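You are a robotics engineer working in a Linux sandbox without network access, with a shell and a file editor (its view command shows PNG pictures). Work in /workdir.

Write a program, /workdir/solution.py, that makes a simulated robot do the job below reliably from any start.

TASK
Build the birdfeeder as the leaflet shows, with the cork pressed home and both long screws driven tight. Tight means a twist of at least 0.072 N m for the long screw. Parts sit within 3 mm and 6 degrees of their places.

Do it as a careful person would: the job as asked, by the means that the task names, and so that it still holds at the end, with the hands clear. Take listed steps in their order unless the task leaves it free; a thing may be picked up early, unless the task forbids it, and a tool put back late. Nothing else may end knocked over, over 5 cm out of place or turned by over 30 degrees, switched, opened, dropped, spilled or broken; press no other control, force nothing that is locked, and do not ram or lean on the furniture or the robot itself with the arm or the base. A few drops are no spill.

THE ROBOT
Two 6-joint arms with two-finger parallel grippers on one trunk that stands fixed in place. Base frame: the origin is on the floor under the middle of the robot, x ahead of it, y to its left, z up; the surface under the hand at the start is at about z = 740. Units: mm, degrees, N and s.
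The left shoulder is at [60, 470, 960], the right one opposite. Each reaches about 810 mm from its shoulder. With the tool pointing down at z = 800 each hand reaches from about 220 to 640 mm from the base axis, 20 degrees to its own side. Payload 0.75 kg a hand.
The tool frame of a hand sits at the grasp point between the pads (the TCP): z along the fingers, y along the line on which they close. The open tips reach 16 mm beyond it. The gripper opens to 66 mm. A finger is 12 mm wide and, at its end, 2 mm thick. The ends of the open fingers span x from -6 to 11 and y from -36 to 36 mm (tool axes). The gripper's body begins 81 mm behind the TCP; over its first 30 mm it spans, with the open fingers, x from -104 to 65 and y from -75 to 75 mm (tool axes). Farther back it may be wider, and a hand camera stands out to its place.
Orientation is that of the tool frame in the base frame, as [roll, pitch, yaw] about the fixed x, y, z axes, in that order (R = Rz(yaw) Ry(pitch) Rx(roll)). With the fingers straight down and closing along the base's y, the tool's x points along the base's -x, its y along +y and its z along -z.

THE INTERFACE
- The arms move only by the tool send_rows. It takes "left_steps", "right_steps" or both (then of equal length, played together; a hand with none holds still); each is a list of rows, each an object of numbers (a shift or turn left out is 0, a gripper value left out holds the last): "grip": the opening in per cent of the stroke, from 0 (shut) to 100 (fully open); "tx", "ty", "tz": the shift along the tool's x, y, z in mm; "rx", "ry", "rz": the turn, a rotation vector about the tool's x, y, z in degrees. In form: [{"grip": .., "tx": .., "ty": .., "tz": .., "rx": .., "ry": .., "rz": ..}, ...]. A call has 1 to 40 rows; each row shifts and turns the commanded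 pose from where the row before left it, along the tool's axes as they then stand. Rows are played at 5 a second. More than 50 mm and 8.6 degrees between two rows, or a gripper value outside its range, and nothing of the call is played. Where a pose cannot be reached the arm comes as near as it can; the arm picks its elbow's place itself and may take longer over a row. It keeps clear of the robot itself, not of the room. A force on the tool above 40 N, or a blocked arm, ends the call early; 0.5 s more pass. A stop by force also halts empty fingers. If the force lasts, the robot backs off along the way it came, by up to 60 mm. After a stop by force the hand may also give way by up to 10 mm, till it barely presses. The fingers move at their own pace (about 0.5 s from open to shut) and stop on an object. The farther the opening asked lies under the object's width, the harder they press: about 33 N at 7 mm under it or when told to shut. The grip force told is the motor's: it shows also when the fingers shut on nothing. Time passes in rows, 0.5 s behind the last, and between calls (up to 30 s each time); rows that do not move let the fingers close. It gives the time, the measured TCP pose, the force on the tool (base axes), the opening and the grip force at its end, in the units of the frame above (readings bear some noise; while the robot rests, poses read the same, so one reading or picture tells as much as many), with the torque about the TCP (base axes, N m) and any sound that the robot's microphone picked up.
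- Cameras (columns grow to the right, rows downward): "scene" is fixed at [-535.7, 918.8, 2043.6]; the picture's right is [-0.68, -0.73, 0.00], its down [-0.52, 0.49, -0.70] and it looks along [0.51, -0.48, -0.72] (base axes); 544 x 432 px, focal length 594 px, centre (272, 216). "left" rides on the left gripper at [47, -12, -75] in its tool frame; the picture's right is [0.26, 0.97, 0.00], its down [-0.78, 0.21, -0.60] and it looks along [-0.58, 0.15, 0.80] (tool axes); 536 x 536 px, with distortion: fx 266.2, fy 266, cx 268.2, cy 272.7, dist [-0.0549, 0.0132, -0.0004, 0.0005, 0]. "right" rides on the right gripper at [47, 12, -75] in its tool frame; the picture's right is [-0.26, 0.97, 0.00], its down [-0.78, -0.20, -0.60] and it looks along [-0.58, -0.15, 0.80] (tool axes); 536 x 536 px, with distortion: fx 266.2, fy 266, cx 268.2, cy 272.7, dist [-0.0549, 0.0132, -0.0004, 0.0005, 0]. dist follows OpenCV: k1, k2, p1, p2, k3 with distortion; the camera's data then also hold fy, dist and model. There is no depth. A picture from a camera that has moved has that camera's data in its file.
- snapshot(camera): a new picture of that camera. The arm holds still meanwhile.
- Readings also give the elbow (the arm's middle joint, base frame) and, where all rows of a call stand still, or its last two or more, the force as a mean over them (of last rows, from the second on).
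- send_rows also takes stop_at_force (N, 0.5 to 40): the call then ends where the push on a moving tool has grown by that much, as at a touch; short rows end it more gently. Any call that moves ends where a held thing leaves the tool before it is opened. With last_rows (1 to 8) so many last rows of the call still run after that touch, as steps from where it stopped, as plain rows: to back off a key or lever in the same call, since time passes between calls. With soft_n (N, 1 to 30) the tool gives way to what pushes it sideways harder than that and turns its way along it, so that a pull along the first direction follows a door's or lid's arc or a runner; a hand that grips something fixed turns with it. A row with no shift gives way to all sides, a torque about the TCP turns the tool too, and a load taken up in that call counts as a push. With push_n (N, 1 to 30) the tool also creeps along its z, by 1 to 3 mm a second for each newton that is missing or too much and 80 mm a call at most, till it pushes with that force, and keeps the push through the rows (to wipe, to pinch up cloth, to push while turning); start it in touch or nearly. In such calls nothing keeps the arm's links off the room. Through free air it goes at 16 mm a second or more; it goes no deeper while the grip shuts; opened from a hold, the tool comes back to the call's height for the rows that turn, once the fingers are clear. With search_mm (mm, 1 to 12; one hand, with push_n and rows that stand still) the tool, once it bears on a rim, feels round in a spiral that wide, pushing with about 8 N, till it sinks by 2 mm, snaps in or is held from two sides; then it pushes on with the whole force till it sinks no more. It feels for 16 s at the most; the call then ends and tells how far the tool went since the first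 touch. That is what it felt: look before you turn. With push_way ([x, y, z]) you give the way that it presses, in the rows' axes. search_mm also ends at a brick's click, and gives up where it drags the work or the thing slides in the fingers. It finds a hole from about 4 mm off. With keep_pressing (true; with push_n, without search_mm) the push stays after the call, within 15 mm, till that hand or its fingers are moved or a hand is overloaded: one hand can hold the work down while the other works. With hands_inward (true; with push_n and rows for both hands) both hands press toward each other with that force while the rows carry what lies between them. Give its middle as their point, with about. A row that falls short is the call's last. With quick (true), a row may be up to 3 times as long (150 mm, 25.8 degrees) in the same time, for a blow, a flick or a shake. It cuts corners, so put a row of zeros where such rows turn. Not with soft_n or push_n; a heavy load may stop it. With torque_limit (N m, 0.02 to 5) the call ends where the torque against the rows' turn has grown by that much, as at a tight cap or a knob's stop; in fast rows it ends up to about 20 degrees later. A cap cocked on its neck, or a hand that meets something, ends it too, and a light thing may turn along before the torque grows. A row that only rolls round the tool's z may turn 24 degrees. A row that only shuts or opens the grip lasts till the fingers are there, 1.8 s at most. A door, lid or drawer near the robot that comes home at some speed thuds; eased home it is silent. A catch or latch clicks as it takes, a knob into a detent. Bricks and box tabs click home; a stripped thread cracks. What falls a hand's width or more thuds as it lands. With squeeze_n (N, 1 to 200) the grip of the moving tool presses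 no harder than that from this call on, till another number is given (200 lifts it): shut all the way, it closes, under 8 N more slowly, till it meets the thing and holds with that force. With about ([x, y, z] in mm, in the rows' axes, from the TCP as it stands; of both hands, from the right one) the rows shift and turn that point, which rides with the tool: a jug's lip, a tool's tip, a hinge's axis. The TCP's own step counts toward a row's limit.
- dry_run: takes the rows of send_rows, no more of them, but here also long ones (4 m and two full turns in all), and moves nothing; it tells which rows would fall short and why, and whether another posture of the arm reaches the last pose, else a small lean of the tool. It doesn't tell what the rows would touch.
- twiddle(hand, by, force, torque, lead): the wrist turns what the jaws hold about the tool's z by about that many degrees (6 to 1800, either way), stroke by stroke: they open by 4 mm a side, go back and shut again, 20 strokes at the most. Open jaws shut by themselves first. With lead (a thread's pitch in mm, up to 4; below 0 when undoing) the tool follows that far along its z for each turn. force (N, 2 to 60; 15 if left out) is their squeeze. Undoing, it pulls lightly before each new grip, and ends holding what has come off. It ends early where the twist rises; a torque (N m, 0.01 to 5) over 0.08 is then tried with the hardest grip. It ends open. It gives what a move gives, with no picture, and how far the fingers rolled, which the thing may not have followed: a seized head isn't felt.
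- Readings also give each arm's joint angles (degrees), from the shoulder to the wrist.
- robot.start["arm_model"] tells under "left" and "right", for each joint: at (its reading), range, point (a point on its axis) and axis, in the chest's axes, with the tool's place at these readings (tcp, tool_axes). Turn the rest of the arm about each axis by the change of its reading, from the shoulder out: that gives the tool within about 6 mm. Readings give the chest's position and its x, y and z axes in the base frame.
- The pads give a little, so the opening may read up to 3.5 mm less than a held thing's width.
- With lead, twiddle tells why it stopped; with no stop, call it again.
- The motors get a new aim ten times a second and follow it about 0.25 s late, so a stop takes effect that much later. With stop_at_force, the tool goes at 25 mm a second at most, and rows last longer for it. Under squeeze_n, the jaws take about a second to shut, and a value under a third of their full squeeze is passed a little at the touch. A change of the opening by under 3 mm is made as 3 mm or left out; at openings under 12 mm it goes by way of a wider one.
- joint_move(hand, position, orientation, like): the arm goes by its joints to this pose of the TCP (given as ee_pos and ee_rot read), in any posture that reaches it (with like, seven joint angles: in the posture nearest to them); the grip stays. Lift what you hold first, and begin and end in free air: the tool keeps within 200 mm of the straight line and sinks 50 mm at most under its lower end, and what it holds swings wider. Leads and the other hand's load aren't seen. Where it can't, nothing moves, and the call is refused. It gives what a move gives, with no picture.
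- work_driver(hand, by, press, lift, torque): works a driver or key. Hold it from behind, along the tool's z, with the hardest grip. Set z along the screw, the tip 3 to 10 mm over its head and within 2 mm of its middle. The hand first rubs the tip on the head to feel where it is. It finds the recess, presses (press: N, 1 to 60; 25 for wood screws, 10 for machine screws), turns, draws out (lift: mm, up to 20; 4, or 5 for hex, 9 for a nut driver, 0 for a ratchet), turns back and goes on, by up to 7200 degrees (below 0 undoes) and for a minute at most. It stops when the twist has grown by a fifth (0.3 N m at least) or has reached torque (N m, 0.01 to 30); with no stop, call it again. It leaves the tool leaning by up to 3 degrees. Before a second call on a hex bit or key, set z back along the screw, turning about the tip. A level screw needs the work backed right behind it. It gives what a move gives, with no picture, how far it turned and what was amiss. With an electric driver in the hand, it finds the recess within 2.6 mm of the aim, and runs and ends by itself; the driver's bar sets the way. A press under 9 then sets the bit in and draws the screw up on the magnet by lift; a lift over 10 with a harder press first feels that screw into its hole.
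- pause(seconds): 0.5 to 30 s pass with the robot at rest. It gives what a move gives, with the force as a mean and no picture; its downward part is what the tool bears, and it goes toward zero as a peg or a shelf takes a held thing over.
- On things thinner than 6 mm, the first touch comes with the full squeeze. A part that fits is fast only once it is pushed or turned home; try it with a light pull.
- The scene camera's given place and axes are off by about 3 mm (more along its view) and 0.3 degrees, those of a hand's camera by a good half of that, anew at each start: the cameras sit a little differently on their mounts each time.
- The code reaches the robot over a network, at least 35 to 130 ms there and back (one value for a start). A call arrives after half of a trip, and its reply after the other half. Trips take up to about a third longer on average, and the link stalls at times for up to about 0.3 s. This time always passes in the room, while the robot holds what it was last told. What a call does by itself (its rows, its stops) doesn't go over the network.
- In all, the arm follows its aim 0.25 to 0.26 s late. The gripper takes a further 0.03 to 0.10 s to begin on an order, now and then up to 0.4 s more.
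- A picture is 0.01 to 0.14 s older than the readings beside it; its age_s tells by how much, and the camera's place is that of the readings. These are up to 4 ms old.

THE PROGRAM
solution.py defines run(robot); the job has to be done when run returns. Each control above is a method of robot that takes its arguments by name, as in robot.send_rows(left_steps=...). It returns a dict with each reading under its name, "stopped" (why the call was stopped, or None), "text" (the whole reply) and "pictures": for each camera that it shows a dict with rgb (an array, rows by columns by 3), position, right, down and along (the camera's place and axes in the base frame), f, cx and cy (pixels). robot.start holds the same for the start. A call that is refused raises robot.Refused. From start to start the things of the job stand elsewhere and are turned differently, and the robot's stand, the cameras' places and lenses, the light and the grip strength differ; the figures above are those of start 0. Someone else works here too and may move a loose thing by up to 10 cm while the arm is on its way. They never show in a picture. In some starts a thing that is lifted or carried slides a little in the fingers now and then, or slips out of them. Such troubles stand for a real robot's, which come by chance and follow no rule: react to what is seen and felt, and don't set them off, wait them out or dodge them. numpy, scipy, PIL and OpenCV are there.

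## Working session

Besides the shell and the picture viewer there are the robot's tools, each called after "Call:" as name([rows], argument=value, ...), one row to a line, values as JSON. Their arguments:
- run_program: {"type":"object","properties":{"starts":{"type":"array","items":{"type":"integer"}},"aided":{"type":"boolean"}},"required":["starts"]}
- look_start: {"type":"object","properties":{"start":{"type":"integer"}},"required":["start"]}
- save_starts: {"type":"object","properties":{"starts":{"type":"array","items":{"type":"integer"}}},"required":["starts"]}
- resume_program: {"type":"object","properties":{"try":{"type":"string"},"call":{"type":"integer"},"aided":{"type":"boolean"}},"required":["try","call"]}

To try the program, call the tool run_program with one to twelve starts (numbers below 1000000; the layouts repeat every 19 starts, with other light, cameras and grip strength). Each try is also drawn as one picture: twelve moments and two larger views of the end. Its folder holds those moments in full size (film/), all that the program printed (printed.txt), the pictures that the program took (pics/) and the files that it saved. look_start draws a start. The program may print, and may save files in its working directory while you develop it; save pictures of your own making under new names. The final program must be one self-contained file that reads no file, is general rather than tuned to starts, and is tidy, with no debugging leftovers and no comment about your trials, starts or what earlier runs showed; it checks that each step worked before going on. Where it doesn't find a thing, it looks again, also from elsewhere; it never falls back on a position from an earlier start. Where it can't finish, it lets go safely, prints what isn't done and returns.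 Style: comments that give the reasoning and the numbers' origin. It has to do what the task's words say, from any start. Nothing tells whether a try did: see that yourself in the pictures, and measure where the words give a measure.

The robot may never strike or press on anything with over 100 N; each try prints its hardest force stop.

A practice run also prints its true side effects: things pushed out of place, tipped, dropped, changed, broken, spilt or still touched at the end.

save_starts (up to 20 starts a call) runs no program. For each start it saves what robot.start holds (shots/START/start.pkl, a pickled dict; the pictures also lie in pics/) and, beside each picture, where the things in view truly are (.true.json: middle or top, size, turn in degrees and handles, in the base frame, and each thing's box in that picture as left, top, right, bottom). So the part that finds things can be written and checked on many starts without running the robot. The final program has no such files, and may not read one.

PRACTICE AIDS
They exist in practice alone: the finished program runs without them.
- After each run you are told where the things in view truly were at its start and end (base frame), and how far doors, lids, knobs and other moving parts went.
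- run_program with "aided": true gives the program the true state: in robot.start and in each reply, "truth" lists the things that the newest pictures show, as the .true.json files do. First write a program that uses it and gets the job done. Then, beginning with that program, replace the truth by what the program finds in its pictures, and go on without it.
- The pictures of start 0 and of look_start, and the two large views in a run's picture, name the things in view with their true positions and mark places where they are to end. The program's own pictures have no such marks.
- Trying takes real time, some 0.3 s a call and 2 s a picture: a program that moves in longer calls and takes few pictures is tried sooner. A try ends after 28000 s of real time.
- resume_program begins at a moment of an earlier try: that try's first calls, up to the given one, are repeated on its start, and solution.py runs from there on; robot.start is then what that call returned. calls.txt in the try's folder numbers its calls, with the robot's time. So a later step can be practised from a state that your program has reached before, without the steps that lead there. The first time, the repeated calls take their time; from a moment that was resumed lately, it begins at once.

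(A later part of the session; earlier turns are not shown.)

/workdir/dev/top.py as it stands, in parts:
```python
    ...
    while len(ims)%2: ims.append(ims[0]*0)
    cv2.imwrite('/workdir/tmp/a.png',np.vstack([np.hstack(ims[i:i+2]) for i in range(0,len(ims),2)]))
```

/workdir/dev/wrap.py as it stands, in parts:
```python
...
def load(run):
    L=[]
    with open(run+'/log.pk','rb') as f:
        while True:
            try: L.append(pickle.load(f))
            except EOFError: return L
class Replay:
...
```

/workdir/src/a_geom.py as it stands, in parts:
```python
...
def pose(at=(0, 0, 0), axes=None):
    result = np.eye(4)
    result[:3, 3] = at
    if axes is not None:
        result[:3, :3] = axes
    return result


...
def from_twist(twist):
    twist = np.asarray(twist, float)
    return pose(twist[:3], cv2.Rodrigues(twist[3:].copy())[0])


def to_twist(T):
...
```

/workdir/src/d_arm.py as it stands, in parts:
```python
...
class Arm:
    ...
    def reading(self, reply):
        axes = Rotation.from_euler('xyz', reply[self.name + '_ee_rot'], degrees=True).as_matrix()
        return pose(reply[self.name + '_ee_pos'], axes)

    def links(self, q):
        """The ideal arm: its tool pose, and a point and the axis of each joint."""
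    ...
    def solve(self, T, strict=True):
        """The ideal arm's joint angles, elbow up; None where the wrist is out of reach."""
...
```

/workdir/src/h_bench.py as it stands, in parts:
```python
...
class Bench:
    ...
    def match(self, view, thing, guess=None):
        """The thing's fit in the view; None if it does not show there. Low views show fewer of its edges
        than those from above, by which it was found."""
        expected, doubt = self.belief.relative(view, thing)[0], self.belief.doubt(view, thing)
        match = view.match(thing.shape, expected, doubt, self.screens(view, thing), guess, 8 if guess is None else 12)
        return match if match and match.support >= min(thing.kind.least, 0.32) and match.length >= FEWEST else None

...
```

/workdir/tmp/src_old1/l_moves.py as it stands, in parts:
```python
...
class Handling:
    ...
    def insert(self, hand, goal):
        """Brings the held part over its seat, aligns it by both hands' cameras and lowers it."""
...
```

```bash
cd /workdir && cat > dev/lagv.py <<'EOF'
"commanded (integrated rows) against read, in joints; python dev/lagv.py RUN hand first last"
exec(open('/workdir/dev/sv.py').read())
def series(run,name):
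    r=Replay('/workdir/runs/'+run); b=Bench(r); h=getattr(b,name); aim=None; out=[]; qprev=None
    for n,(c,k,rep) in enumerate(r.L):
        if c=='joint_move' and k['hand']==name: aim=pose(k['position'],Rotation.from_euler('xyz',k['orientation'],degrees=True).as_matrix())
        elif c=='send_rows' and name+'_steps' in k and aim is not None:
            for w in k[name+'_steps']: aim=aim@from_twist([w.get(a,0) for a in('tx','ty','tz')]+[w.get(a,0)*DEG for a in('rx','ry','rz')])
            if 'push_n' in k: aim=None; continue
            if rep['stopped']: aim=h.reading(rep); continue
        else: continue
        T=h.reading(rep); q=h.solve(T,False); qa=h.solve(aim,False)
        out.append((n,q,qa,T,aim,h.links(q+h.lag(q,0))[0],rep))
    return out
if __name__=='__main__':
    np.set_printoptions(precision=1,suppress=True,linewidth=200)
    for n,q,qa,T,aim,pred,rep in series(sys.argv[1],sys.argv[2]):
        if int(sys.argv[3])<=n<=int(sys.argv[4]): print(n,T[:3,3].round(),'aim-pred',(aim-pred)[:3,3],'qa-q',qa-q,'F',rep[sys.argv[2]+'_force'],rep['text'].split('\n')[0][:0])
EOF
python dev/lagv.py 028_start57 left 196 282
```

```text
197 [296. 468. 923.] aim-pred [-1.  -3.3 -8.2] qa-q [ 0.3 -0.2  0.7  0.5 -2.   0.6] F [-0.1, 0.0, -1.5] 
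199 [281. 474. 870.] aim-pred [-1.4 -3.  -7.8] qa-q [ 0.1  0.   0.6  0.7 -2.1  0.2] F [3.4, -0.3, 0.4] 
201 [278. 474. 869.] aim-pred [ 1.  -3.2 -7.2] qa-q [ 0.2 -0.   0.4  0.6 -2.3  0.3] F [-1.9, 1.1, -2.1] 
202 [278. 473. 869.] aim-pred [ 1.2 -3.3 -7.9] qa-q [ 0.3  0.1  0.4  0.5 -2.4  0.4] F [-0.7, -1.0, -1.2] 
203 [280. 473. 868.] aim-pred [ 0.3 -3.8 -8.1] qa-q [ 0.3  0.1  0.5  0.6 -2.4  0.1] F [3.3, -0.6, -1.1] 
204 [268. 480. 836.] aim-pred [ 1.3 -4.6 -8.9] qa-q [ 0.5  0.8  0.1  0.6 -2.4  0.5] F [-3.6, -0.2, -0.8] 
205 [267. 477. 835.] aim-pred [ 1.9 -3.1 -8. ] qa-q [ 0.3  0.6  0.1  0.3 -2.3  0.6] F [-4.3, -0.7, -0.6] 
206 [268. 478. 834.] aim-pred [ 1.8 -3.8 -8.4] qa-q [ 0.4  0.7  0.1  0.4 -2.4  0.5] F [-3.7, -0.2, -0.7] 
207 [268. 478. 832.] aim-pred [ 1.7 -4.2 -7.2] qa-q [ 0.5  0.5  0.1  0.5 -2.1  0.7] F [0.8, 0.1, -1.1] 
208 [268. 478. 832.] aim-pred [ 1.6 -4.3 -7.2] qa-q [ 0.5  0.5  0.1  0.6 -2.1  0.6] F [2.2, -0.4, 0.2] 
209 [269. 481. 861.] aim-pred [ 0.  -4.8 -7.6] qa-q [ 0.6  0.2  0.4  0.6 -2.2  0.5] F [1.7, -0.4, -3.8] 
213 [410. 146. 994.] aim-pred [ 1.7 -5.3 -6.9] qa-q [ 0.4 -0.3 -0.5 -0.6 -1.3  0.6] F [-8.5, 10.9, -3.3] 
214 [322. -31. 883.] aim-pred [ 2.9 -5.8 -0.8] qa-q [ 0.  -0.4 -1.8 -0.6 -0.6  0.4] F [-3.5, 8.4, -3.3] 
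219 [320. -30. 867.] aim-pred [ 1.9 -4.9 -1.3] qa-q [ 0.1 -0.6 -1.3 -0.8 -0.7  0.9] F [-1.7, 4.1, -2.6] 
222 [320. -33. 866.] aim-pred [ 2.2 -3.2 -1.7] qa-q [ 0.  -0.8 -0.9 -0.8 -0.8  0.8] F [1.0, -3.6, -1.6] 
223 [320. -32. 866.] aim-pred [ 2.5 -4.4 -2. ] qa-q [ 0.  -0.7 -1.  -0.9 -1.1  0.6] F [-3.1, 10.1, -2.6] 
224 [323. -36. 858.] aim-pred [  3.6  -2.6 -11.1] qa-q [-0.3  0.4 -1.6 -0.1 -0.6  0.5] F [0.7, -2.6, 4.0] 
227 [321. -34. 869.] aim-pred [ 2.5 -2.8 -2.7] qa-q [ 0.1 -0.7 -1.  -1.  -0.7  0.9] F [2.5, -8.6, -0.1] 
228 [325. -30. 866.] aim-pred [ 4.4 -4.3 -0.8] qa-q [-0.1 -0.6 -1.4 -0.8 -0.9  0.9] F [-3.1, 6.6, -2.4] 
231 [326. -32. 867.] aim-pred [ 4.1 -3.6 -2.1] qa-q [-0.1 -0.6 -1.2 -0.7 -0.9  0.7] F [-2.1, 3.8, -2.0] 
232 [326. -31. 867.] aim-pred [ 4.6 -4.  -2.5] qa-q [-0.1 -0.4 -1.5 -0.7 -0.8  0.6] F [-2.7, 4.3, -1.7] 
233 [325. -34. 850.] aim-pred [ 1.4 -3.4 -2.9] qa-q [-0.  -0.7 -1.1 -0.3 -0.7  0.5] F [2.7, -8.5, -2.2] 
236 [324. -34. 850.] aim-pred [ 2.1 -1.6 -1.2] qa-q [-0.  -0.8 -1.2 -0.6 -0.   0.5] F [4.0, -11.7, -3.4] 
237 [324. -33. 850.] aim-pred [ 2.4 -2.3 -1.2] qa-q [-0.  -0.7 -1.3 -0.7 -0.2  0.7] F [3.6, -11.4, -1.8] 
238 [296. -30. 926.] aim-pred [ 1.2 -3.5 -3.1] qa-q [ 0.1 -0.8 -0.6 -0.8 -1.1  1.1] F [-1.4, 4.0, -1.9] 
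239 [296. -30. 926.] aim-pred [ 1.  -3.4 -3.2] qa-q [ 0.2 -0.9 -0.5 -0.8 -1.1  1.1] F [0.9, -1.1, -0.3] 
242 [ 396.  114. 1085.] aim-pred [-0.9  1.9  0.2] qa-q [-0.  -2.8  2.2 -0.1 -2.2  1.4] F [11.3, -15.5, 7.6] 
243 [472. 269. 918.] aim-pred [ -0.4   0.3 -11.9] qa-q [-0.1 -0.2  0.4  0.2 -1.5  0.9] F [1.1, -0.3, 4.0] 
244 [467. 272. 900.] aim-pred [ 2.3 -3.6 -3.3] qa-q [ 0.2 -0.9 -0.1  0.2 -1.7  0.4] F [-7.0, 2.5, -2.1] 
246 [469. 271. 845.] aim-pred [ 0.4 -4.2 -4.1] qa-q [ 0.4 -0.9  0.1  0.1 -1.8  0.4] F [-3.7, 2.1, -1.5] 
248 [468. 271. 843.] aim-pred [ 2.  -5.  -4.2] qa-q [ 0.3 -0.7 -0.3  0.3 -1.8  0.5] F [-3.3, 1.2, -1.4] 
249 [469. 269. 842.] aim-pred [ 1.6 -3.7 -4.1] qa-q [ 0.2 -0.7 -0.3  0.2 -1.5  0.2] F [1.8, -1.4, -1.1] 
250 [468. 269. 816.] aim-pred [ 2.1 -3.7 -4.5] qa-q [ 0.2 -0.5 -0.5  0.2 -1.4  0.4] F [0.1, 0.0, -0.9] 
251 [469. 269. 816.] aim-pred [ 1.7 -3.9 -5.2] qa-q [ 0.2 -0.4 -0.5  0.4 -1.3  0.2] F [-0.5, 0.8, 0.4] 
252 [470. 268. 816.] aim-pred [ 0.9 -4.1 -6.3] qa-q [ 0.3 -0.3 -0.6  0.4 -1.2  0.3] F [3.6, -1.2, -0.1] 
253 [468. 269. 813.] aim-pred [ 2.8 -4.5 -3.6] qa-q [ 0.3 -0.5 -0.7  0.2 -1.3  0.2] F [-3.3, 0.6, -1.1] 
254 [469. 269. 813.] aim-pred [ 1.6 -4.5 -3.7] qa-q [ 0.3 -0.5 -0.6  0.2 -1.1  0.2] F [-2.0, 1.3, 0.3] 
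255 [470. 269. 846.] aim-pred [ 0.4 -3.3 -3.9] qa-q [ 0.3 -0.8 -0.1  0.1 -1.3  0.5] F [6.9, -3.2, -1.3] 
257 [294.  50. 943.] aim-pred [ 2.8 -3.6 -3.8] qa-q [ 0.1 -0.8 -0.4 -0.3 -1.6  0.1] F [-3.2, 5.2, -3.3] 
260 [294.  46. 931.] aim-pred [-0.2 -2.  -3.5] qa-q [ 0.3 -1.  -0.  -0.3 -1.3  0.3] F [5.2, -8.8, 0.3] 
263 [292.  46. 931.] aim-pred [ 0.6 -2.4 -4.2] qa-q [ 0.2 -0.9  0.  -0.4 -1.6  0.5] F [2.6, -5.4, 0.7] 
264 [293.  46. 931.] aim-pred [ 0.3 -1.9 -5.4] qa-q [ 0.2 -0.8  0.1 -0.4 -1.5  0.5] F [4.9, -7.5, 1.9] 
265 [295.  52. 901.] aim-pred [ 0.9 -5.5 -2.9] qa-q [ 0.3 -0.7 -0.6 -0.3 -1.5  0.8] F [-2.6, 6.0, -3.0] 
268 [294.  55. 926.] aim-pred [ 1.9 -3.  -4.4] qa-q [-0.  -0.8 -0.2 -0.  -1.5  0.5] F [-0.8, 1.3, -1.5] 
269 [291.  54. 931.] aim-pred [ 1.9 -4.1 -3.6] qa-q [ 0.2 -0.9 -0.3 -0.4 -1.6  0.7] F [-2.5, 3.1, -1.6] 
272 [292.  52. 930.] aim-pred [ 1.3 -3.  -2.8] qa-q [ 0.1 -1.  -0.4 -0.1 -1.2  0.5] F [1.3, -2.5, -0.9] 
273 [296.  50. 903.] aim-pred [ 1.1 -3.7 -3.7] qa-q [ 0.2 -0.7 -0.6 -0.3 -1.2  0.4] F [1.6, -2.4, -2.7] 
276 [295.  51. 886.] aim-pred [ 1.4 -4.2 -3.9] qa-q [ 0.2 -0.6 -0.6 -0.2 -1.3  0.3] F [2.6, -4.4, 0.9] 
277 [295.  51. 867.] aim-pred [ 1.7 -4.9 -4.2] qa-q [ 0.2 -0.4 -0.9 -0.3 -1.2  0.6] F [-1.0, 3.7, -2.2] 
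278 [294.  50. 848.] aim-pred [ 1.9 -3.9 -5.1] qa-q [ 0.1 -0.3 -0.9 -0.3 -1.1  0.6] F [0.1, 1.1, -1.6] 
279 [293.  52. 848.] aim-pred [ 2.1 -2.1 -0.7] qa-q [-0.  -0.9 -0.9 -0.3 -0.4  0.4] F [1.6, -4.7, -4.5] 
280 [293.  53. 848.] aim-pred [ 2.3 -3.4 -0.6] qa-q [ 0.1 -0.9 -0.9 -0.3 -0.8  0.5] F [1.2, -4.7, -1.8] 
281 [292.  51. 925.] aim-pred [ 2.4 -0.6 -5.3] qa-q [-0.1 -0.9  0.1 -0.4 -1.4  0.1] F [3.3, -8.8, 0.3] 
282 [292.  51. 925.] aim-pred [ 2.3 -0.8 -5.2] qa-q [-0.  -0.9  0.  -0.4 -1.3  0.2] F [2.5, -5.9, 0.6] 
```

```bash
cd /workdir && python - <<'EOF'
import sys; sys.argv=['x']; __name__='x'
exec(open('dev/lagv.py').read())
import matplotlib; matplotlib.use('Agg'); import matplotlib.pyplot as plt
runs=['028_start57','028_start59','028_start64','028_start65','028_start72','028_start73','028_start74','028_start75']
fig,ax=plt.subplots(8,2,figsize=(15,13))
for i,run in enumerate(runs):
    for j,name in enumerate(('left','right')):
        S=series(run,name); n=[s[0] for s in S]; d=np.array([(s[4]-s[5])[:3,3] for s in S]); a=np.array([to_twist(s[4]@inv(s[5]))[3:]/DEG for s in S])
        ax[i,j].plot(n,d,'.-',lw=.5,ms=2); ax[i,j].plot(n,np.linalg.norm(a,axis=1)*3,'k',lw=.7); ax[i,j].set_ylim(-10,10); ax[i,j].set_title(run+name,fontsize=8,pad=1); ax[i,j].grid()
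plt.tight_layout(); plt.savefig('tmp/a.png',dpi=85)
EOF
```

```text
Traceback (most recent call last):
  File "<stdin>", line 3, in <module>
ModuleNotFoundError: No module named 'matplotlib'
```

```bash
cd /workdir && cat > dev/plot.py <<'EOF'
import cv2, numpy as np
def plot(x,Y,lo,hi,label='',W=700,H=150,xr=None,grid=5):
    im=np.full((H,W,3),255,np.uint8); x=np.asarray(x,float); Y=np.asarray(Y,float).reshape(len(x),-1); x0,x1=xr or (x.min(),x.max()+1e-9)
    py=lambda v:np.clip((hi-np.asarray(v))/(hi-lo)*(H-1),0,H-1)
    for g in np.arange(np.ceil(lo/grid)*grid,hi,grid): cv2.line(im,(0,int(py(g))),(W,int(py(g))),(200,200,200) if g else (120,120,120),1)
    for g in range(0,int(x1),100): u=int((g-x0)/(x1-x0)*W); cv2.line(im,(u,0),(u,H),(220,220,220),1)
    for y,c in zip(Y.T,[(0,0,220),(0,160,0),(220,0,0),(0,0,0),(200,0,200),(0,160,200)]):
        cv2.polylines(im,[np.int32(np.c_[(x-x0)/(x1-x0)*(W-1),py(y)])],False,c,1,cv2.LINE_AA)
    cv2.putText(im,label,(3,12),0,.4,(0,0,0),1); im[-1]=0; im[:,-1]=0; return im
EOF
python - <<'EOF'
import sys; sys.argv=['x']; __name__='x'
exec(open('dev/lagv.py').read()); from plot import plot
runs=['028_start57','028_start59','028_start64','028_start65','028_start72','028_start73','028_start74','028_start75']
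rows=[]
for i,run in enumerate(runs):
    r=[]
    for j,name in enumerate(('left','right')):
        S=series(run,name); n=[s[0] for s in S]; d=np.array([(s[4]-s[5])[:3,3] for s in S]); a=np.array([to_twist(s[4]@inv(s[5]))[3:]/DEG for s in S])
        r.append(plot(n,np.c_[d,np.linalg.norm(a,axis=1)*3],-10,10,run+name,H=130,xr=(0,650)))
    rows.append(np.hstack(r))
cv2.imwrite('tmp/a.png',np.vstack(rows))
EOF
```

```text
(no output)
```

View /workdir/tmp/a.png

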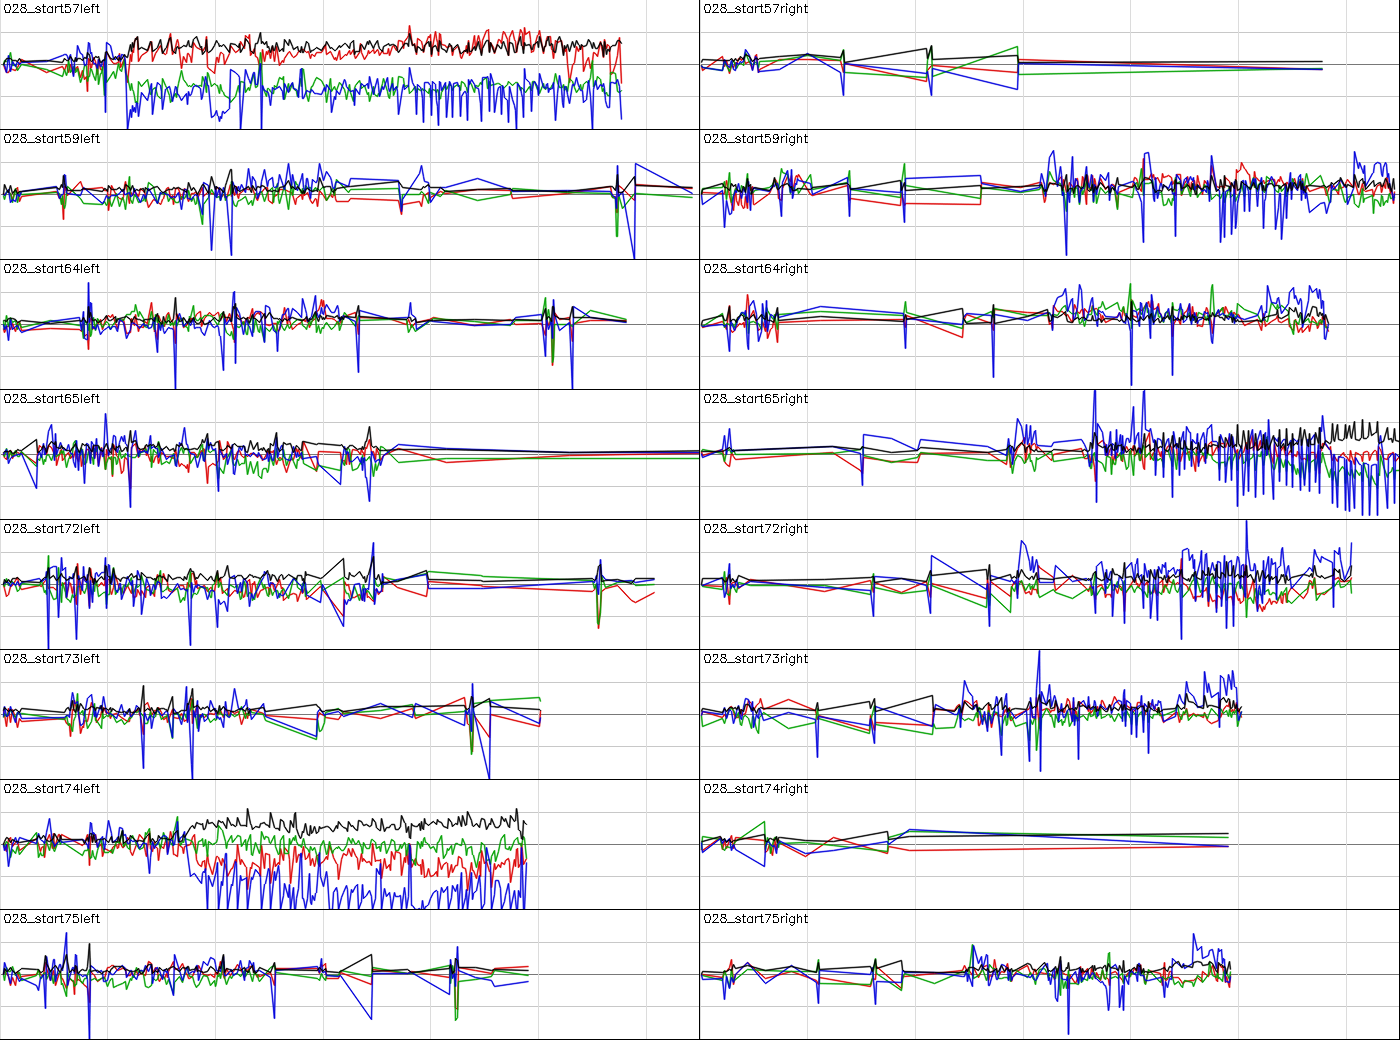

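```bash
cd /workdir && python - <<'EOF'
import sys,re,collections,glob; sys.path.insert(0,'dev')
import wrap as W
L=W.load('runs/028_start57')
print(L[117][2]['text'][:900]); print('-----')
c=collections.Counter(); ex={}
for run in sorted(glob.glob('runs/02[78]_*')):
    for n,(name,k,r) in enumerate(W.load(run)):
        if name in('send_rows','joint_move'):
            t=r['text'].split('\n')
            for l in t:
                if not re.match(r'(t:|left_|right_|chest)',l):
                    key=re.sub(r'-?[\d.]+','#',l).replace('left','H').replace('right','H')[:330]; c[key]+=1; ex.setdefault(key,[]).append(run[-2:]+':%d'%n)
for k,v in c.most_common(30): print(v,k,ex[k][:8])
EOF
python dev/lagv.py 028_start57 left 108 124
```

```text
t: 295.2
left_ee_pos: [238.2, 281.6, 829.9]
left_ee_rot: [-164.8, -1.0, 91.3]
left_force: [-0.9, 0.6, -1.2]
left_wrist_torque: [0.03, -0.06, 0.04]
left_grip_width: 65.9
left_gripper_force: 0.1
left_joint angles: [39.6, 8.2, 0.0, 130.6, 11.3, 53.9, -56.7]
left_elbow: [138.0, 404.8, 1248.0]
right_ee_pos: [360.8, -71.3, 874.6]
right_ee_rot: [179.2, 32.7, -122.3]
right_force: [0.3, -0.1, -1.1]
right_wrist_torque: [-0.05, -0.04, 0.03]
right_grip_width: 65.9
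right_gripper_force: 0.1
right_joint angles: [51.2, 18.9, 0.0, 108.4, 12.3, 20.6, -17.1]
right_elbow: [155.9, -349.9, 1224.9]
left joints allow a turn about the tool's z of: [110.0, -230.0]
chest position: [0.1, -0.0, 959.9]
chest axes: [[1.0, 0.0, 0.0], [0.0, 1.0, 0.0], [0.0, 0.0, 1.0]]
-----
6543 H joints allow a turn about the tool's z of: [#, #] ['38:2', '38:4', '38:6', '38:8', '38:10', '38:12', '38:14', '38:16']
182 stops so far: #, the hardest at # N ['51:259', '51:260', '51:261', '51:263', '51:265', '51:267', '51:269', '51:271']
18 heard: click ['41:549', '41:567', '44:462', '44:480', '48:621', '49:512', '49:525', '51:486']
14 heard: snap ['39:297', '41:386', '42:341', '43:306', '44:311', '48:318', '49:338', '51:326']
3 stopped in row # (H hand): the held thing H the tool; the commanded pose is now the measured one ['69:41', '71:178', '74:176']
2 heard: click, click ['48:638', '59:623']
1 heard: thud ['39:555']
1 stopped in row # (H hand): the force on the tool passed its limit at # N (the readings are from after the stop); the commanded pose is now the measured one ['51:259']
1 H hand out of reach, approached as far as the arm can: row # (row #: the arm would meet the robot's body; short by # mm and # degrees) ['57:119']
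1 heard: thud, thud ['71:179']
110 [436.  39. 769.] aim-pred [0.3 0.1 1.3] qa-q [ 0.  -1.4 -0.9 -0.1  0.4  0.2] F [11.9, -12.1, -1.3] 
111 [435.  39. 769.] aim-pred [ 1.6 -0.6  1.4] qa-q [-0.  -1.4 -0.9 -0.1 -0.   0.1] F [-3.6, 3.0, -1.0] 
112 [444.  53. 831.] aim-pred [-0.5 -1.   0.4] qa-q [ 0.1 -1.3 -0.8  0.2  0.1 -0.1] F [2.6, -3.1, -2.4] 
113 [444.  53. 830.] aim-pred [-0.1 -1.1  1.6] qa-q [ 0.1 -1.3 -1.   0.1  0.3 -0.1] F [10.8, -11.3, -0.7] 
116 [261. 259. 832.] aim-pred [0.9 0.8 1.4] qa-q [-0.2 -1.2 -0.1  0.1 -0.2 -0.4] F [6.4, -6.8, -3.1] 
117 [238. 282. 830.] aim-pred [-0.3 -1.2  0.2] qa-q [ 0.1 -0.6 -0.4  0.3  0.  -0.4] F [-0.9, 0.6, -1.2] 
119 [225. 282. 788.] aim-pred [ -2.7  -2.  -10.9] qa-q [ 0.5  1.3  0.1  1.1 -2.3 -1. ] F [2.0, 0.6, 4.3] 
121 [220. 284. 783.] aim-pred [ 1.5 -4.1 -7. ] qa-q [ 0.3  0.6 -0.3  1.  -2.2 -0.3] F [-0.1, 0.7, 0.4] 
122 [222. 282. 784.] aim-pred [ 0.5 -2.9 -8.3] qa-q [ 0.2  0.9 -0.2  1.  -2.1 -0.5] F [0.5, -1.3, -1.1] 
123 [221. 282. 781.] aim-pred [ 2.2 -3.9 -6.3] qa-q [ 0.2  0.4 -0.3  0.9 -2.1 -0.5] F [1.5, 0.8, -3.8] 
124 [217. 283. 764.] aim-pred [ 1.8 -4.3 -7.3] qa-q [ 0.4  0.8 -0.5  1.  -2.  -0.5] F [0.8, 0.3, -0.9] 
```

```bash
cd /workdir && python - <<'EOF'
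import sys,re,collections,glob; sys.path.insert(0,'dev')
import wrap as W, numpy as np
np.set_printoptions(precision=1,suppress=True)
for run in sorted(glob.glob('runs/028_*'))[:7]:
    L=W.load(run); last=None
    for n,(name,k,r) in enumerate(L):
        if name=='joint_move' and n>5:
            h=k['hand']; print(run[-2:],n,h,np.subtract(r[h+'_ee_pos'],last[h+'_ee_pos']),'dt %.1f'%(r['t']-last['t']))
        if 'left_ee_pos' in r: last=r
print([l for l in W.load('runs/028_start57')[119][2]['text'].split('\n') if 'reach' in l], W.load('runs/028_start57')[119][2].keys())
EOF
python dev/lagv.py 028_start65 right 560 600 | cut -c1-110
```

```text
59 398 left [-0.7  1.4  0.2] dt 0.9
59 608 right [ 0.3 -0.4  0.4] dt 1.0
59 625 right [-0.2 -0.6  0.7] dt 1.1
64 386 left [-0.3  0.9  0.4] dt 0.8
64 547 right [-0.2  0.1  0.2] dt 0.8
64 566 right [-0.2 -0.1  0. ] dt 0.9
65 353 left [ 0.3 -0.5  0.1] dt 0.8
["left hand out of reach, approached as far as the arm can: row 8 (row 8: the arm would meet the robot's body; short by 6.0 mm and 0.0 degrees)"] dict_keys(['stopped', 'text', 't', 'left_ee_pos', 'left_ee_rot', 'left_force', 'left_wrist_torque', 'left_grip_width', 'left_gripper_force', 'left_joint angles', 'left_elbow', 'left hand out of reach, approached as far as the arm can', 'right_ee_pos', 'right_ee_rot', 'right_force', 'right_wrist_torque', 'right_grip_width', 'right_gripper_force', 'right_joint angles', 'right_elbow', "left joints allow a turn about the tool's z of", 'chest position', 'chest axes', 'truth', 'pictures'])
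562 [ 514. -118.  903.] aim-pred [-0.6 -3.8 -4.8] qa-q [-0.2 -1.  -0.4  1.1  0.1 -0.8] F [-0.6, -1.7, 1.3] 
565 [ 514. -120.  904.] aim-pred [-0.9 -0.1  2.3] qa-q [ 0.1 -1.4 -0.8  0.9  0.4 -1.2] F [0.4, -2.5, 1.8] 
566 [ 513. -118.  904.] aim-pred [ 0.  -1.8  2.3] qa-q [-0.2 -1.6 -0.5  0.5  0.  -0.8] F [1.8, 0.4, -0.7] 
567 [ 514. -117.  904.] aim-pred [-1.  -2.8 -5.7] qa-q [-0.1 -0.8 -0.4  0.7  0.2 -0.6] F [-1.5, -2.7, 2.1] 
568 [ 511. -120.  904.] aim-pred [ 0.3 -1.2  2.2] qa-q [-0.1 -1.4 -0.8  0.7  0.3 -1.3] F [1.8, 2.4, -0.4] 
571 [ 511. -120.  904.] aim-pred [ 0.3 -0.8  3.1] qa-q [-0.  -1.5 -0.9  0.8  0.3 -1. ] F [2.2, 1.8, -2.1] 
572 [ 512. -118.  903.] aim-pred [-0.7 -2.5 -4.4] qa-q [-0.2 -1.  -0.4  1.  -0.1 -0.9] F [-2.2, -3.7, 3.7] 
575 [ 513. -123.  904.] aim-pred [ 0.5 -0.   1.6] qa-q [-0.  -1.2 -0.9  0.7  0.2 -1.5] F [-1.6, -2.4, 0.8] 
576 [ 517. -121.  903.] aim-pred [-2.9 -1.9 -6.1] qa-q [ 0.  -1.1 -0.1  1.1 -0.3 -1. ] F [0.0, 1.6, 2.1] 
577 [ 516. -120.  906.] aim-pred [ 0.4 -1.3  4.2] qa-q [-0.1 -1.6 -0.7  0.4  0.3 -1.1] F [3.0, 5.2, -0.5] 
578 [ 516. -118.  934.] aim-pred [ 0.7 -1.2  3.5] qa-q [-0.1 -1.4 -0.9  0.6  0.3 -1.3] F [1.9, 2.3, -0.7] 
579 [ 511. -122.  918.] aim-pred [1.7 0.3 6.1] qa-q [-0.1 -1.5 -1.3  0.7  0.3 -1.3] F [-2.8, -4.1, -0.4] 
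582 [ 512. -121.  902.] aim-pred [ 1.6 -1.6  1.7] qa-q [-0.3 -1.4 -1.   1.2 -0.1 -1.5] F [-2.6, -2.0, 0.5] 
585 [ 513. -120.  902.] aim-pred [ 0.7 -3.5  0.8] qa-q [-0.3 -1.4 -0.4  0.3  0.2 -0.6] F [1.8, 3.1, -0.9] 
586 [ 512. -122.  902.] aim-pred [ 1.3 -2.4  0.7] qa-q [-0.3 -1.3 -0.6  0.6 -0.1 -0.8] F [-2.0, -4.1, 2.9] 
587 [ 514. -123.  903.] aim-pred [-0.5 -2.2 -0.1] qa-q [-0.  -1.3 -0.4  0.6  0.2 -1.1] F [2.1, 3.4, 0.9] 
588 [ 514. -121.  902.] aim-pred [-1.  -4.1 -7.7] qa-q [-0.2 -0.8 -0.3  1.2 -0.1 -0.9] F [-1.1, -0.8, 3.6] 
589 [ 514. -121.  902.] aim-pred [-0.3 -3.3  0. ] qa-q [-0.1 -1.4 -0.4  0.8  0.3 -1.2] F [0.3, -0.4, 0.5] 
590 [ 513. -122.  902.] aim-pred [-0.3 -2.6 -0. ] qa-q [-0.1 -1.4 -0.3  0.5  0.  -1. ] F [0.4, 0.1, 0.5] 
593 [ 514. -120.  902.] aim-pred [-1.1 -4.9 -8.2] qa-q [-0.2 -0.9 -0.   0.9 -0.1 -0.6] F [1.7, 3.1, 3.5] 
594 [ 514. -122.  902.] aim-pred [-0.6 -2.8 -0.3] qa-q [-0.1 -1.4 -0.3  0.8  0.1 -1.1] F [5.6, 8.1, -2.4] 
597 [ 512. -123.  902.] aim-pred [ 0.2 -1.9 -0.4] qa-q [-0.1 -1.2 -0.6  0.6  0.1 -1.1] F [0.5, -0.9, -0.5] 
598 [ 513. -123.  901.] aim-pred [ 0.3 -2.1 -0.5] qa-q [-0.1 -1.2 -0.6  0.8  0.1 -1.1] F [-1.6, -1.9, 1.6] 
599 [ 513. -123.  901.] aim-pred [-0.1 -2.2 -0.6] qa-q [-0.1 -1.3 -0.6  0.9  0.  -1.3] F [1.1, 2.8, 0.6] 
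600 [ 513. -121.  901.] aim-pred [-0.4 -4.5 -8.6] qa-q [-0.2 -0.6 -0.3  0.9  0.  -0.7] F [0.9, 2.3, 4.7] 
```

```bash
cd /workdir && python dev/tr.py 028_start74 166 215 @gable | cut -c1-260; python dev/tr.py 028_start71 128 184 @perch | cut -c1-260
```

```text
166 send  || @ga(348 119 806 y-90 t0) @ga(382 448 790 y-115 t0)
171 send grip gable 17.50 [-1.55 0.33 0.76 -0.02 -0.5 -0. ] || @ga(348 119 806 y-90 t0) @ga(382 448 790 y-114 t0)
172 send  || @ga(348 119 806 y-90 t0) @ga(383 447 814 y-115 t1)
174 send  || @ga(348 119 806 y-90 t0) @ga(382 447 814 y-115 t1)
176 send TROUBLE the gable the left arm was stopped: stopped in row 10 (left hand): the held thing left the tool; the commanded pose is now the measured one; ===== the gable || @ga(348 119 806 y-90 t0) @ga(379 448 790 y-113 t0)
177 send  || @ga(348 119 806 y-90 t0) @ga(379 447 790 y-113 t0)
182 snap still gable 0.14; find gable 0.32 0.58 [378.5 447.2 740. ] -113.25; plan gable left cost 1.17 grasp [ 15.7 15.7 -89. ] goal [344.1 -31.1 755.9] 89.16 0 
190 send grip gable 17.50 [ 0.1 0.87 -1.9 -0.12 -0.76 0.02] || @ga(348 119 806 y-90 t0) @ga(379 448 790 y-113 t1)
191 send  || @ga(348 119 806 y-90 t0) @ga(382 447 817 y-113 t1)
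193 send  || @ga(348 119 806 y-90 t0) @ga(437 120 939 y136 t6)
194 send  || @ga(348 119 806 y-90 t0) @ga(351 -31 843 y89 t1)
195 send  || @ga(348 119 806 y-90 t0) @ga(351 -31 844 y89 t1)
197 snap  off [-0.3 -7.7 37.9 -1.4 0. 0.1] sd [0.26 0.19 0.17 0.15 0.16 0.08] 
198 send  || @ga(348 119 806 y-90 t0) @ga(352 -31 829 y89 t6)
200 snap  off [ -2.4 -12.2 23.5 -5.8 3. -0.1] sd [0.21 0.15 0.13 0.12 0.13 0.07] 
201 send  || @ga(348 119 806 y-90 t0) @ga(348 -31 826 y89 t6)
202 send  || @ga(348 119 806 y-90 t0) @ga(348 -31 824 y89 t6)
203 send  || @ga(348 117 806 y-90 t0) @ga(350 -34 814 y89 t1)
205 snap  off [-1.06 -5.28 7.92 -1.57 0.22 -0.73] sd [0.18 0.14 0.13 0.11 0.11 0.07];  splay 0.00 
206 send  || @ga(348 117 806 y-90 t0) @ga(356 -36 828 y89 t3)
207 send  || @ga(348 117 806 y-90 t0) @ga(352 -35 828 y90 t4)
209 snap  off [-4.6 -3.2 21.9 2.8 3.1 -0.1] sd [0.16 0.12 0.13 0.1 0.1 0.06] 
210 send  || @ga(348 117 806 y-90 t0) @ga(353 -32 822 y90 t4)
211 send  || @ga(348 117 806 y-90 t0) @ga(352 -31 822 y90 t4)
212 send  || @ga(348 117 806 y-90 t0) @ga(353 -33 814 y89 t1)
214 snap  off [-0.94 -8.44 8.59 -1.67 0.37 0.03] sd [0.15 0.12 0.12 0.09 0.09 0.06];  splay 0.00 
215 send  || @ga(348 117 806 y-90 t0) @ga(358 -35 829 y90 t3)
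128 snap  see lr perch MOVED 322 > 414 [-0.58 -0.16 -0.51 0.08 0.3 -0.09];  off [-1.1 -7.5 31.2 0.1 0.4 0. ] sd [1.67 0.22 0.25 2.24 0.26 0.26] || @pe(246 41 787 y-90 t33) @pe(435 10 756 y-90 t79)
129 send  || @pe(246 38 770 y-89 t33) @pe(435 10 756 y-90 t79)
131 snap  off [-3.18 -2.98 15.48 0.22 2.39 0.75] sd [1.25 0.16 0.19 2.24 0.2 0.18] 
132 send  || @pe(247 36 772 y-90 t33) @pe(435 10 756 y-90 t79)
133 send  || @pe(247 38 772 y-90 t33) @pe(435 10 756 y-90 t79)
134 send  || @pe(247 42 759 y-90 t35) @pe(435 10 756 y-90 t79)
136 snap  see lr perch MOVED 72 > 311 [ 0.63 -0.09 0.47 0. -5.14 -1.4 ];  off [ 2.03 0.28 0.93 0.09 -5.43 -1.41] sd [1.28 0.28 0.57 2.7 0.49 0.31];  splay 0.00 
137 send  || @pe(247 42 777 y-90 t35) @pe(435 10 756 y-90 t79)
138 send  || @pe(247 43 775 y-90 t34) @pe(435 10 756 y-90 t79)
140 snap  off [ 2.26 -5.14 17.28 0.02 -2.29 -0.71] sd [0.5 0.16 0.21 2.69 0.19 0.18] 
141 send  || @pe(245 38 760 y-90 t37) @pe(435 10 756 y-90 t79)
143 snap  see lr perch MOVED 0 > 327 [-0.69 -0.03 0.18 0. -4.54 -1.35];  off [-2.42 1.5 2.21 0.06 -4.41 -1.45] sd [1.27 0.24 0.41 3.08 0.39 0.28];  splay 0.00 
144 send  || @pe(247 36 778 y-90 t37) @pe(435 10 756 y-90 t79)
145 send  || @pe(247 37 773 y-90 t36) @pe(435 10 756 y-90 t79)
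147 snap  off [-3.94 -4.46 18.47 0.04 2.58 0.52] sd [1.06 0.16 0.21 3.08 0.22 0.19] 
148 send  || @pe(247 41 760 y-90 t36) @pe(435 10 756 y-90 t79)
150 snap  see lr perch MOVED 0 > 353 [ 0.94 0.01 -0.01 0.02 -5.55 -1.59];  off [ 1.41 0.25 1.51 -0.01 -5.55 -1.55] sd [1.15 0.25 0.45 3.43 0.39 0.27];  splay 0.00 || @pe(247 40 760 y-90 t36) @pe(435 10 756 y-90 t79)
151 send  || @pe(248 39 777 y-90 t36) @pe(435 10 756 y-90 t79)
152 send  || @pe(248 40 775 y-90 t36) @pe(435 10 756 y-90 t79)
154 snap  off [ 1.35 -5.95 17.31 -0.1 -2.02 -0.65] sd [0.67 0.16 0.21 3.43 0.19 0.17] 
155 send  || @pe(247 43 774 y-90 t36) @pe(435 10 756 y-90 t79)
156 send  || @pe(246 37 759 y-90 t35) @pe(435 10 756 y-90 t79)
158 snap  see lr perch MOVED 0 > 271 [ 0.07 0.12 -0.19 -0. -3.54 -0.75];  off [-2. 1.39 1.31 0.02 -3.43 -0.8 ] sd [2.85 0.56 1.39 3.74 1.35 0.61];  splay 0.00 || @pe(245 37 759 y-90 t35) @pe(435 10 756 y-90 t79)
159 send TROUBLE the perch the perch does not go in || @pe(245 37 777 y-90 t35) @pe(435 10 756 y-90 t79)
160 send ===== the perch; plan perch left cost 3.28 grasp [-16. 0. 0.] goal [405. 280. 746.] 90.00 0.00 || @pe(245 37 808 y-90 t35) @pe(435 10 756 y-90 t79)
161 send  || @pe(406 305 770 y-91 t35) @pe(435 10 756 y-90 t79)
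162 snap  || @pe(407 305 770 y-91 t35) @pe(435 10 756 y-90 t79)
163 send  || @pe(407 305 746 y-91 t35) @pe(435 10 756 y-90 t79)
165 send  || @pe(407 305 746 y-91 t34) @pe(435 10 756 y-90 t79)
168 snap ===== the perch; plan perch left cost 7.67 grasp [ -0. 25.1 -178.2] goal [248.7 11.1 755.9] 90.99 0 
173 snap  see l perch MOVED 197 > 253 [-0. 0.51 -0.04 0. 0. -0.05] 
175 send grip perch 10.50 [-0.16 0.84 0.41 0.15 -0.04 0.02] || @pe(409 305 746 y-91 t32) @pe(435 10 756 y-90 t79)
176 send  || @pe(409 305 772 y-91 t32) @pe(435 10 756 y-90 t79)
178 send TROUBLE the perch the left arm was stopped: stopped in row 18 (left hand): the held thing left the tool; the commanded pose is now the measured one; ===== the perch || @pe(257 112 769 y-94 t172) @pe(435 10 756 y-90 t79)
179 send heard thud, thud || @pe(123 177 52 y-83 t124) @pe(435 10 756 y-90 t79)
184 snap still perch 0.31; find perch 0.05 0.35 [180.7 188.8 746. ] 89.81; find perch 0.06 0.32 [183.5 142.6 746. ] 90.41; TROUBLE the perch it is out of reach; ===== the perch; T 
```

```bash
cd /workdir; wc -l src/*
```

```text
   101 src/a_geom.py
   145 src/b_shape.py
   143 src/c_parts.py
   256 src/d_arm.py
   231 src/e_view.py
   145 src/f_hand.py
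    84 src/g_space.py
   137 src/h_bench.py
   127 src/i_find.py
   206 src/j_survey.py
   280 src/k_plan.py
   333 src/l_moves.py
   388 src/m_job.py
  2576 total
```

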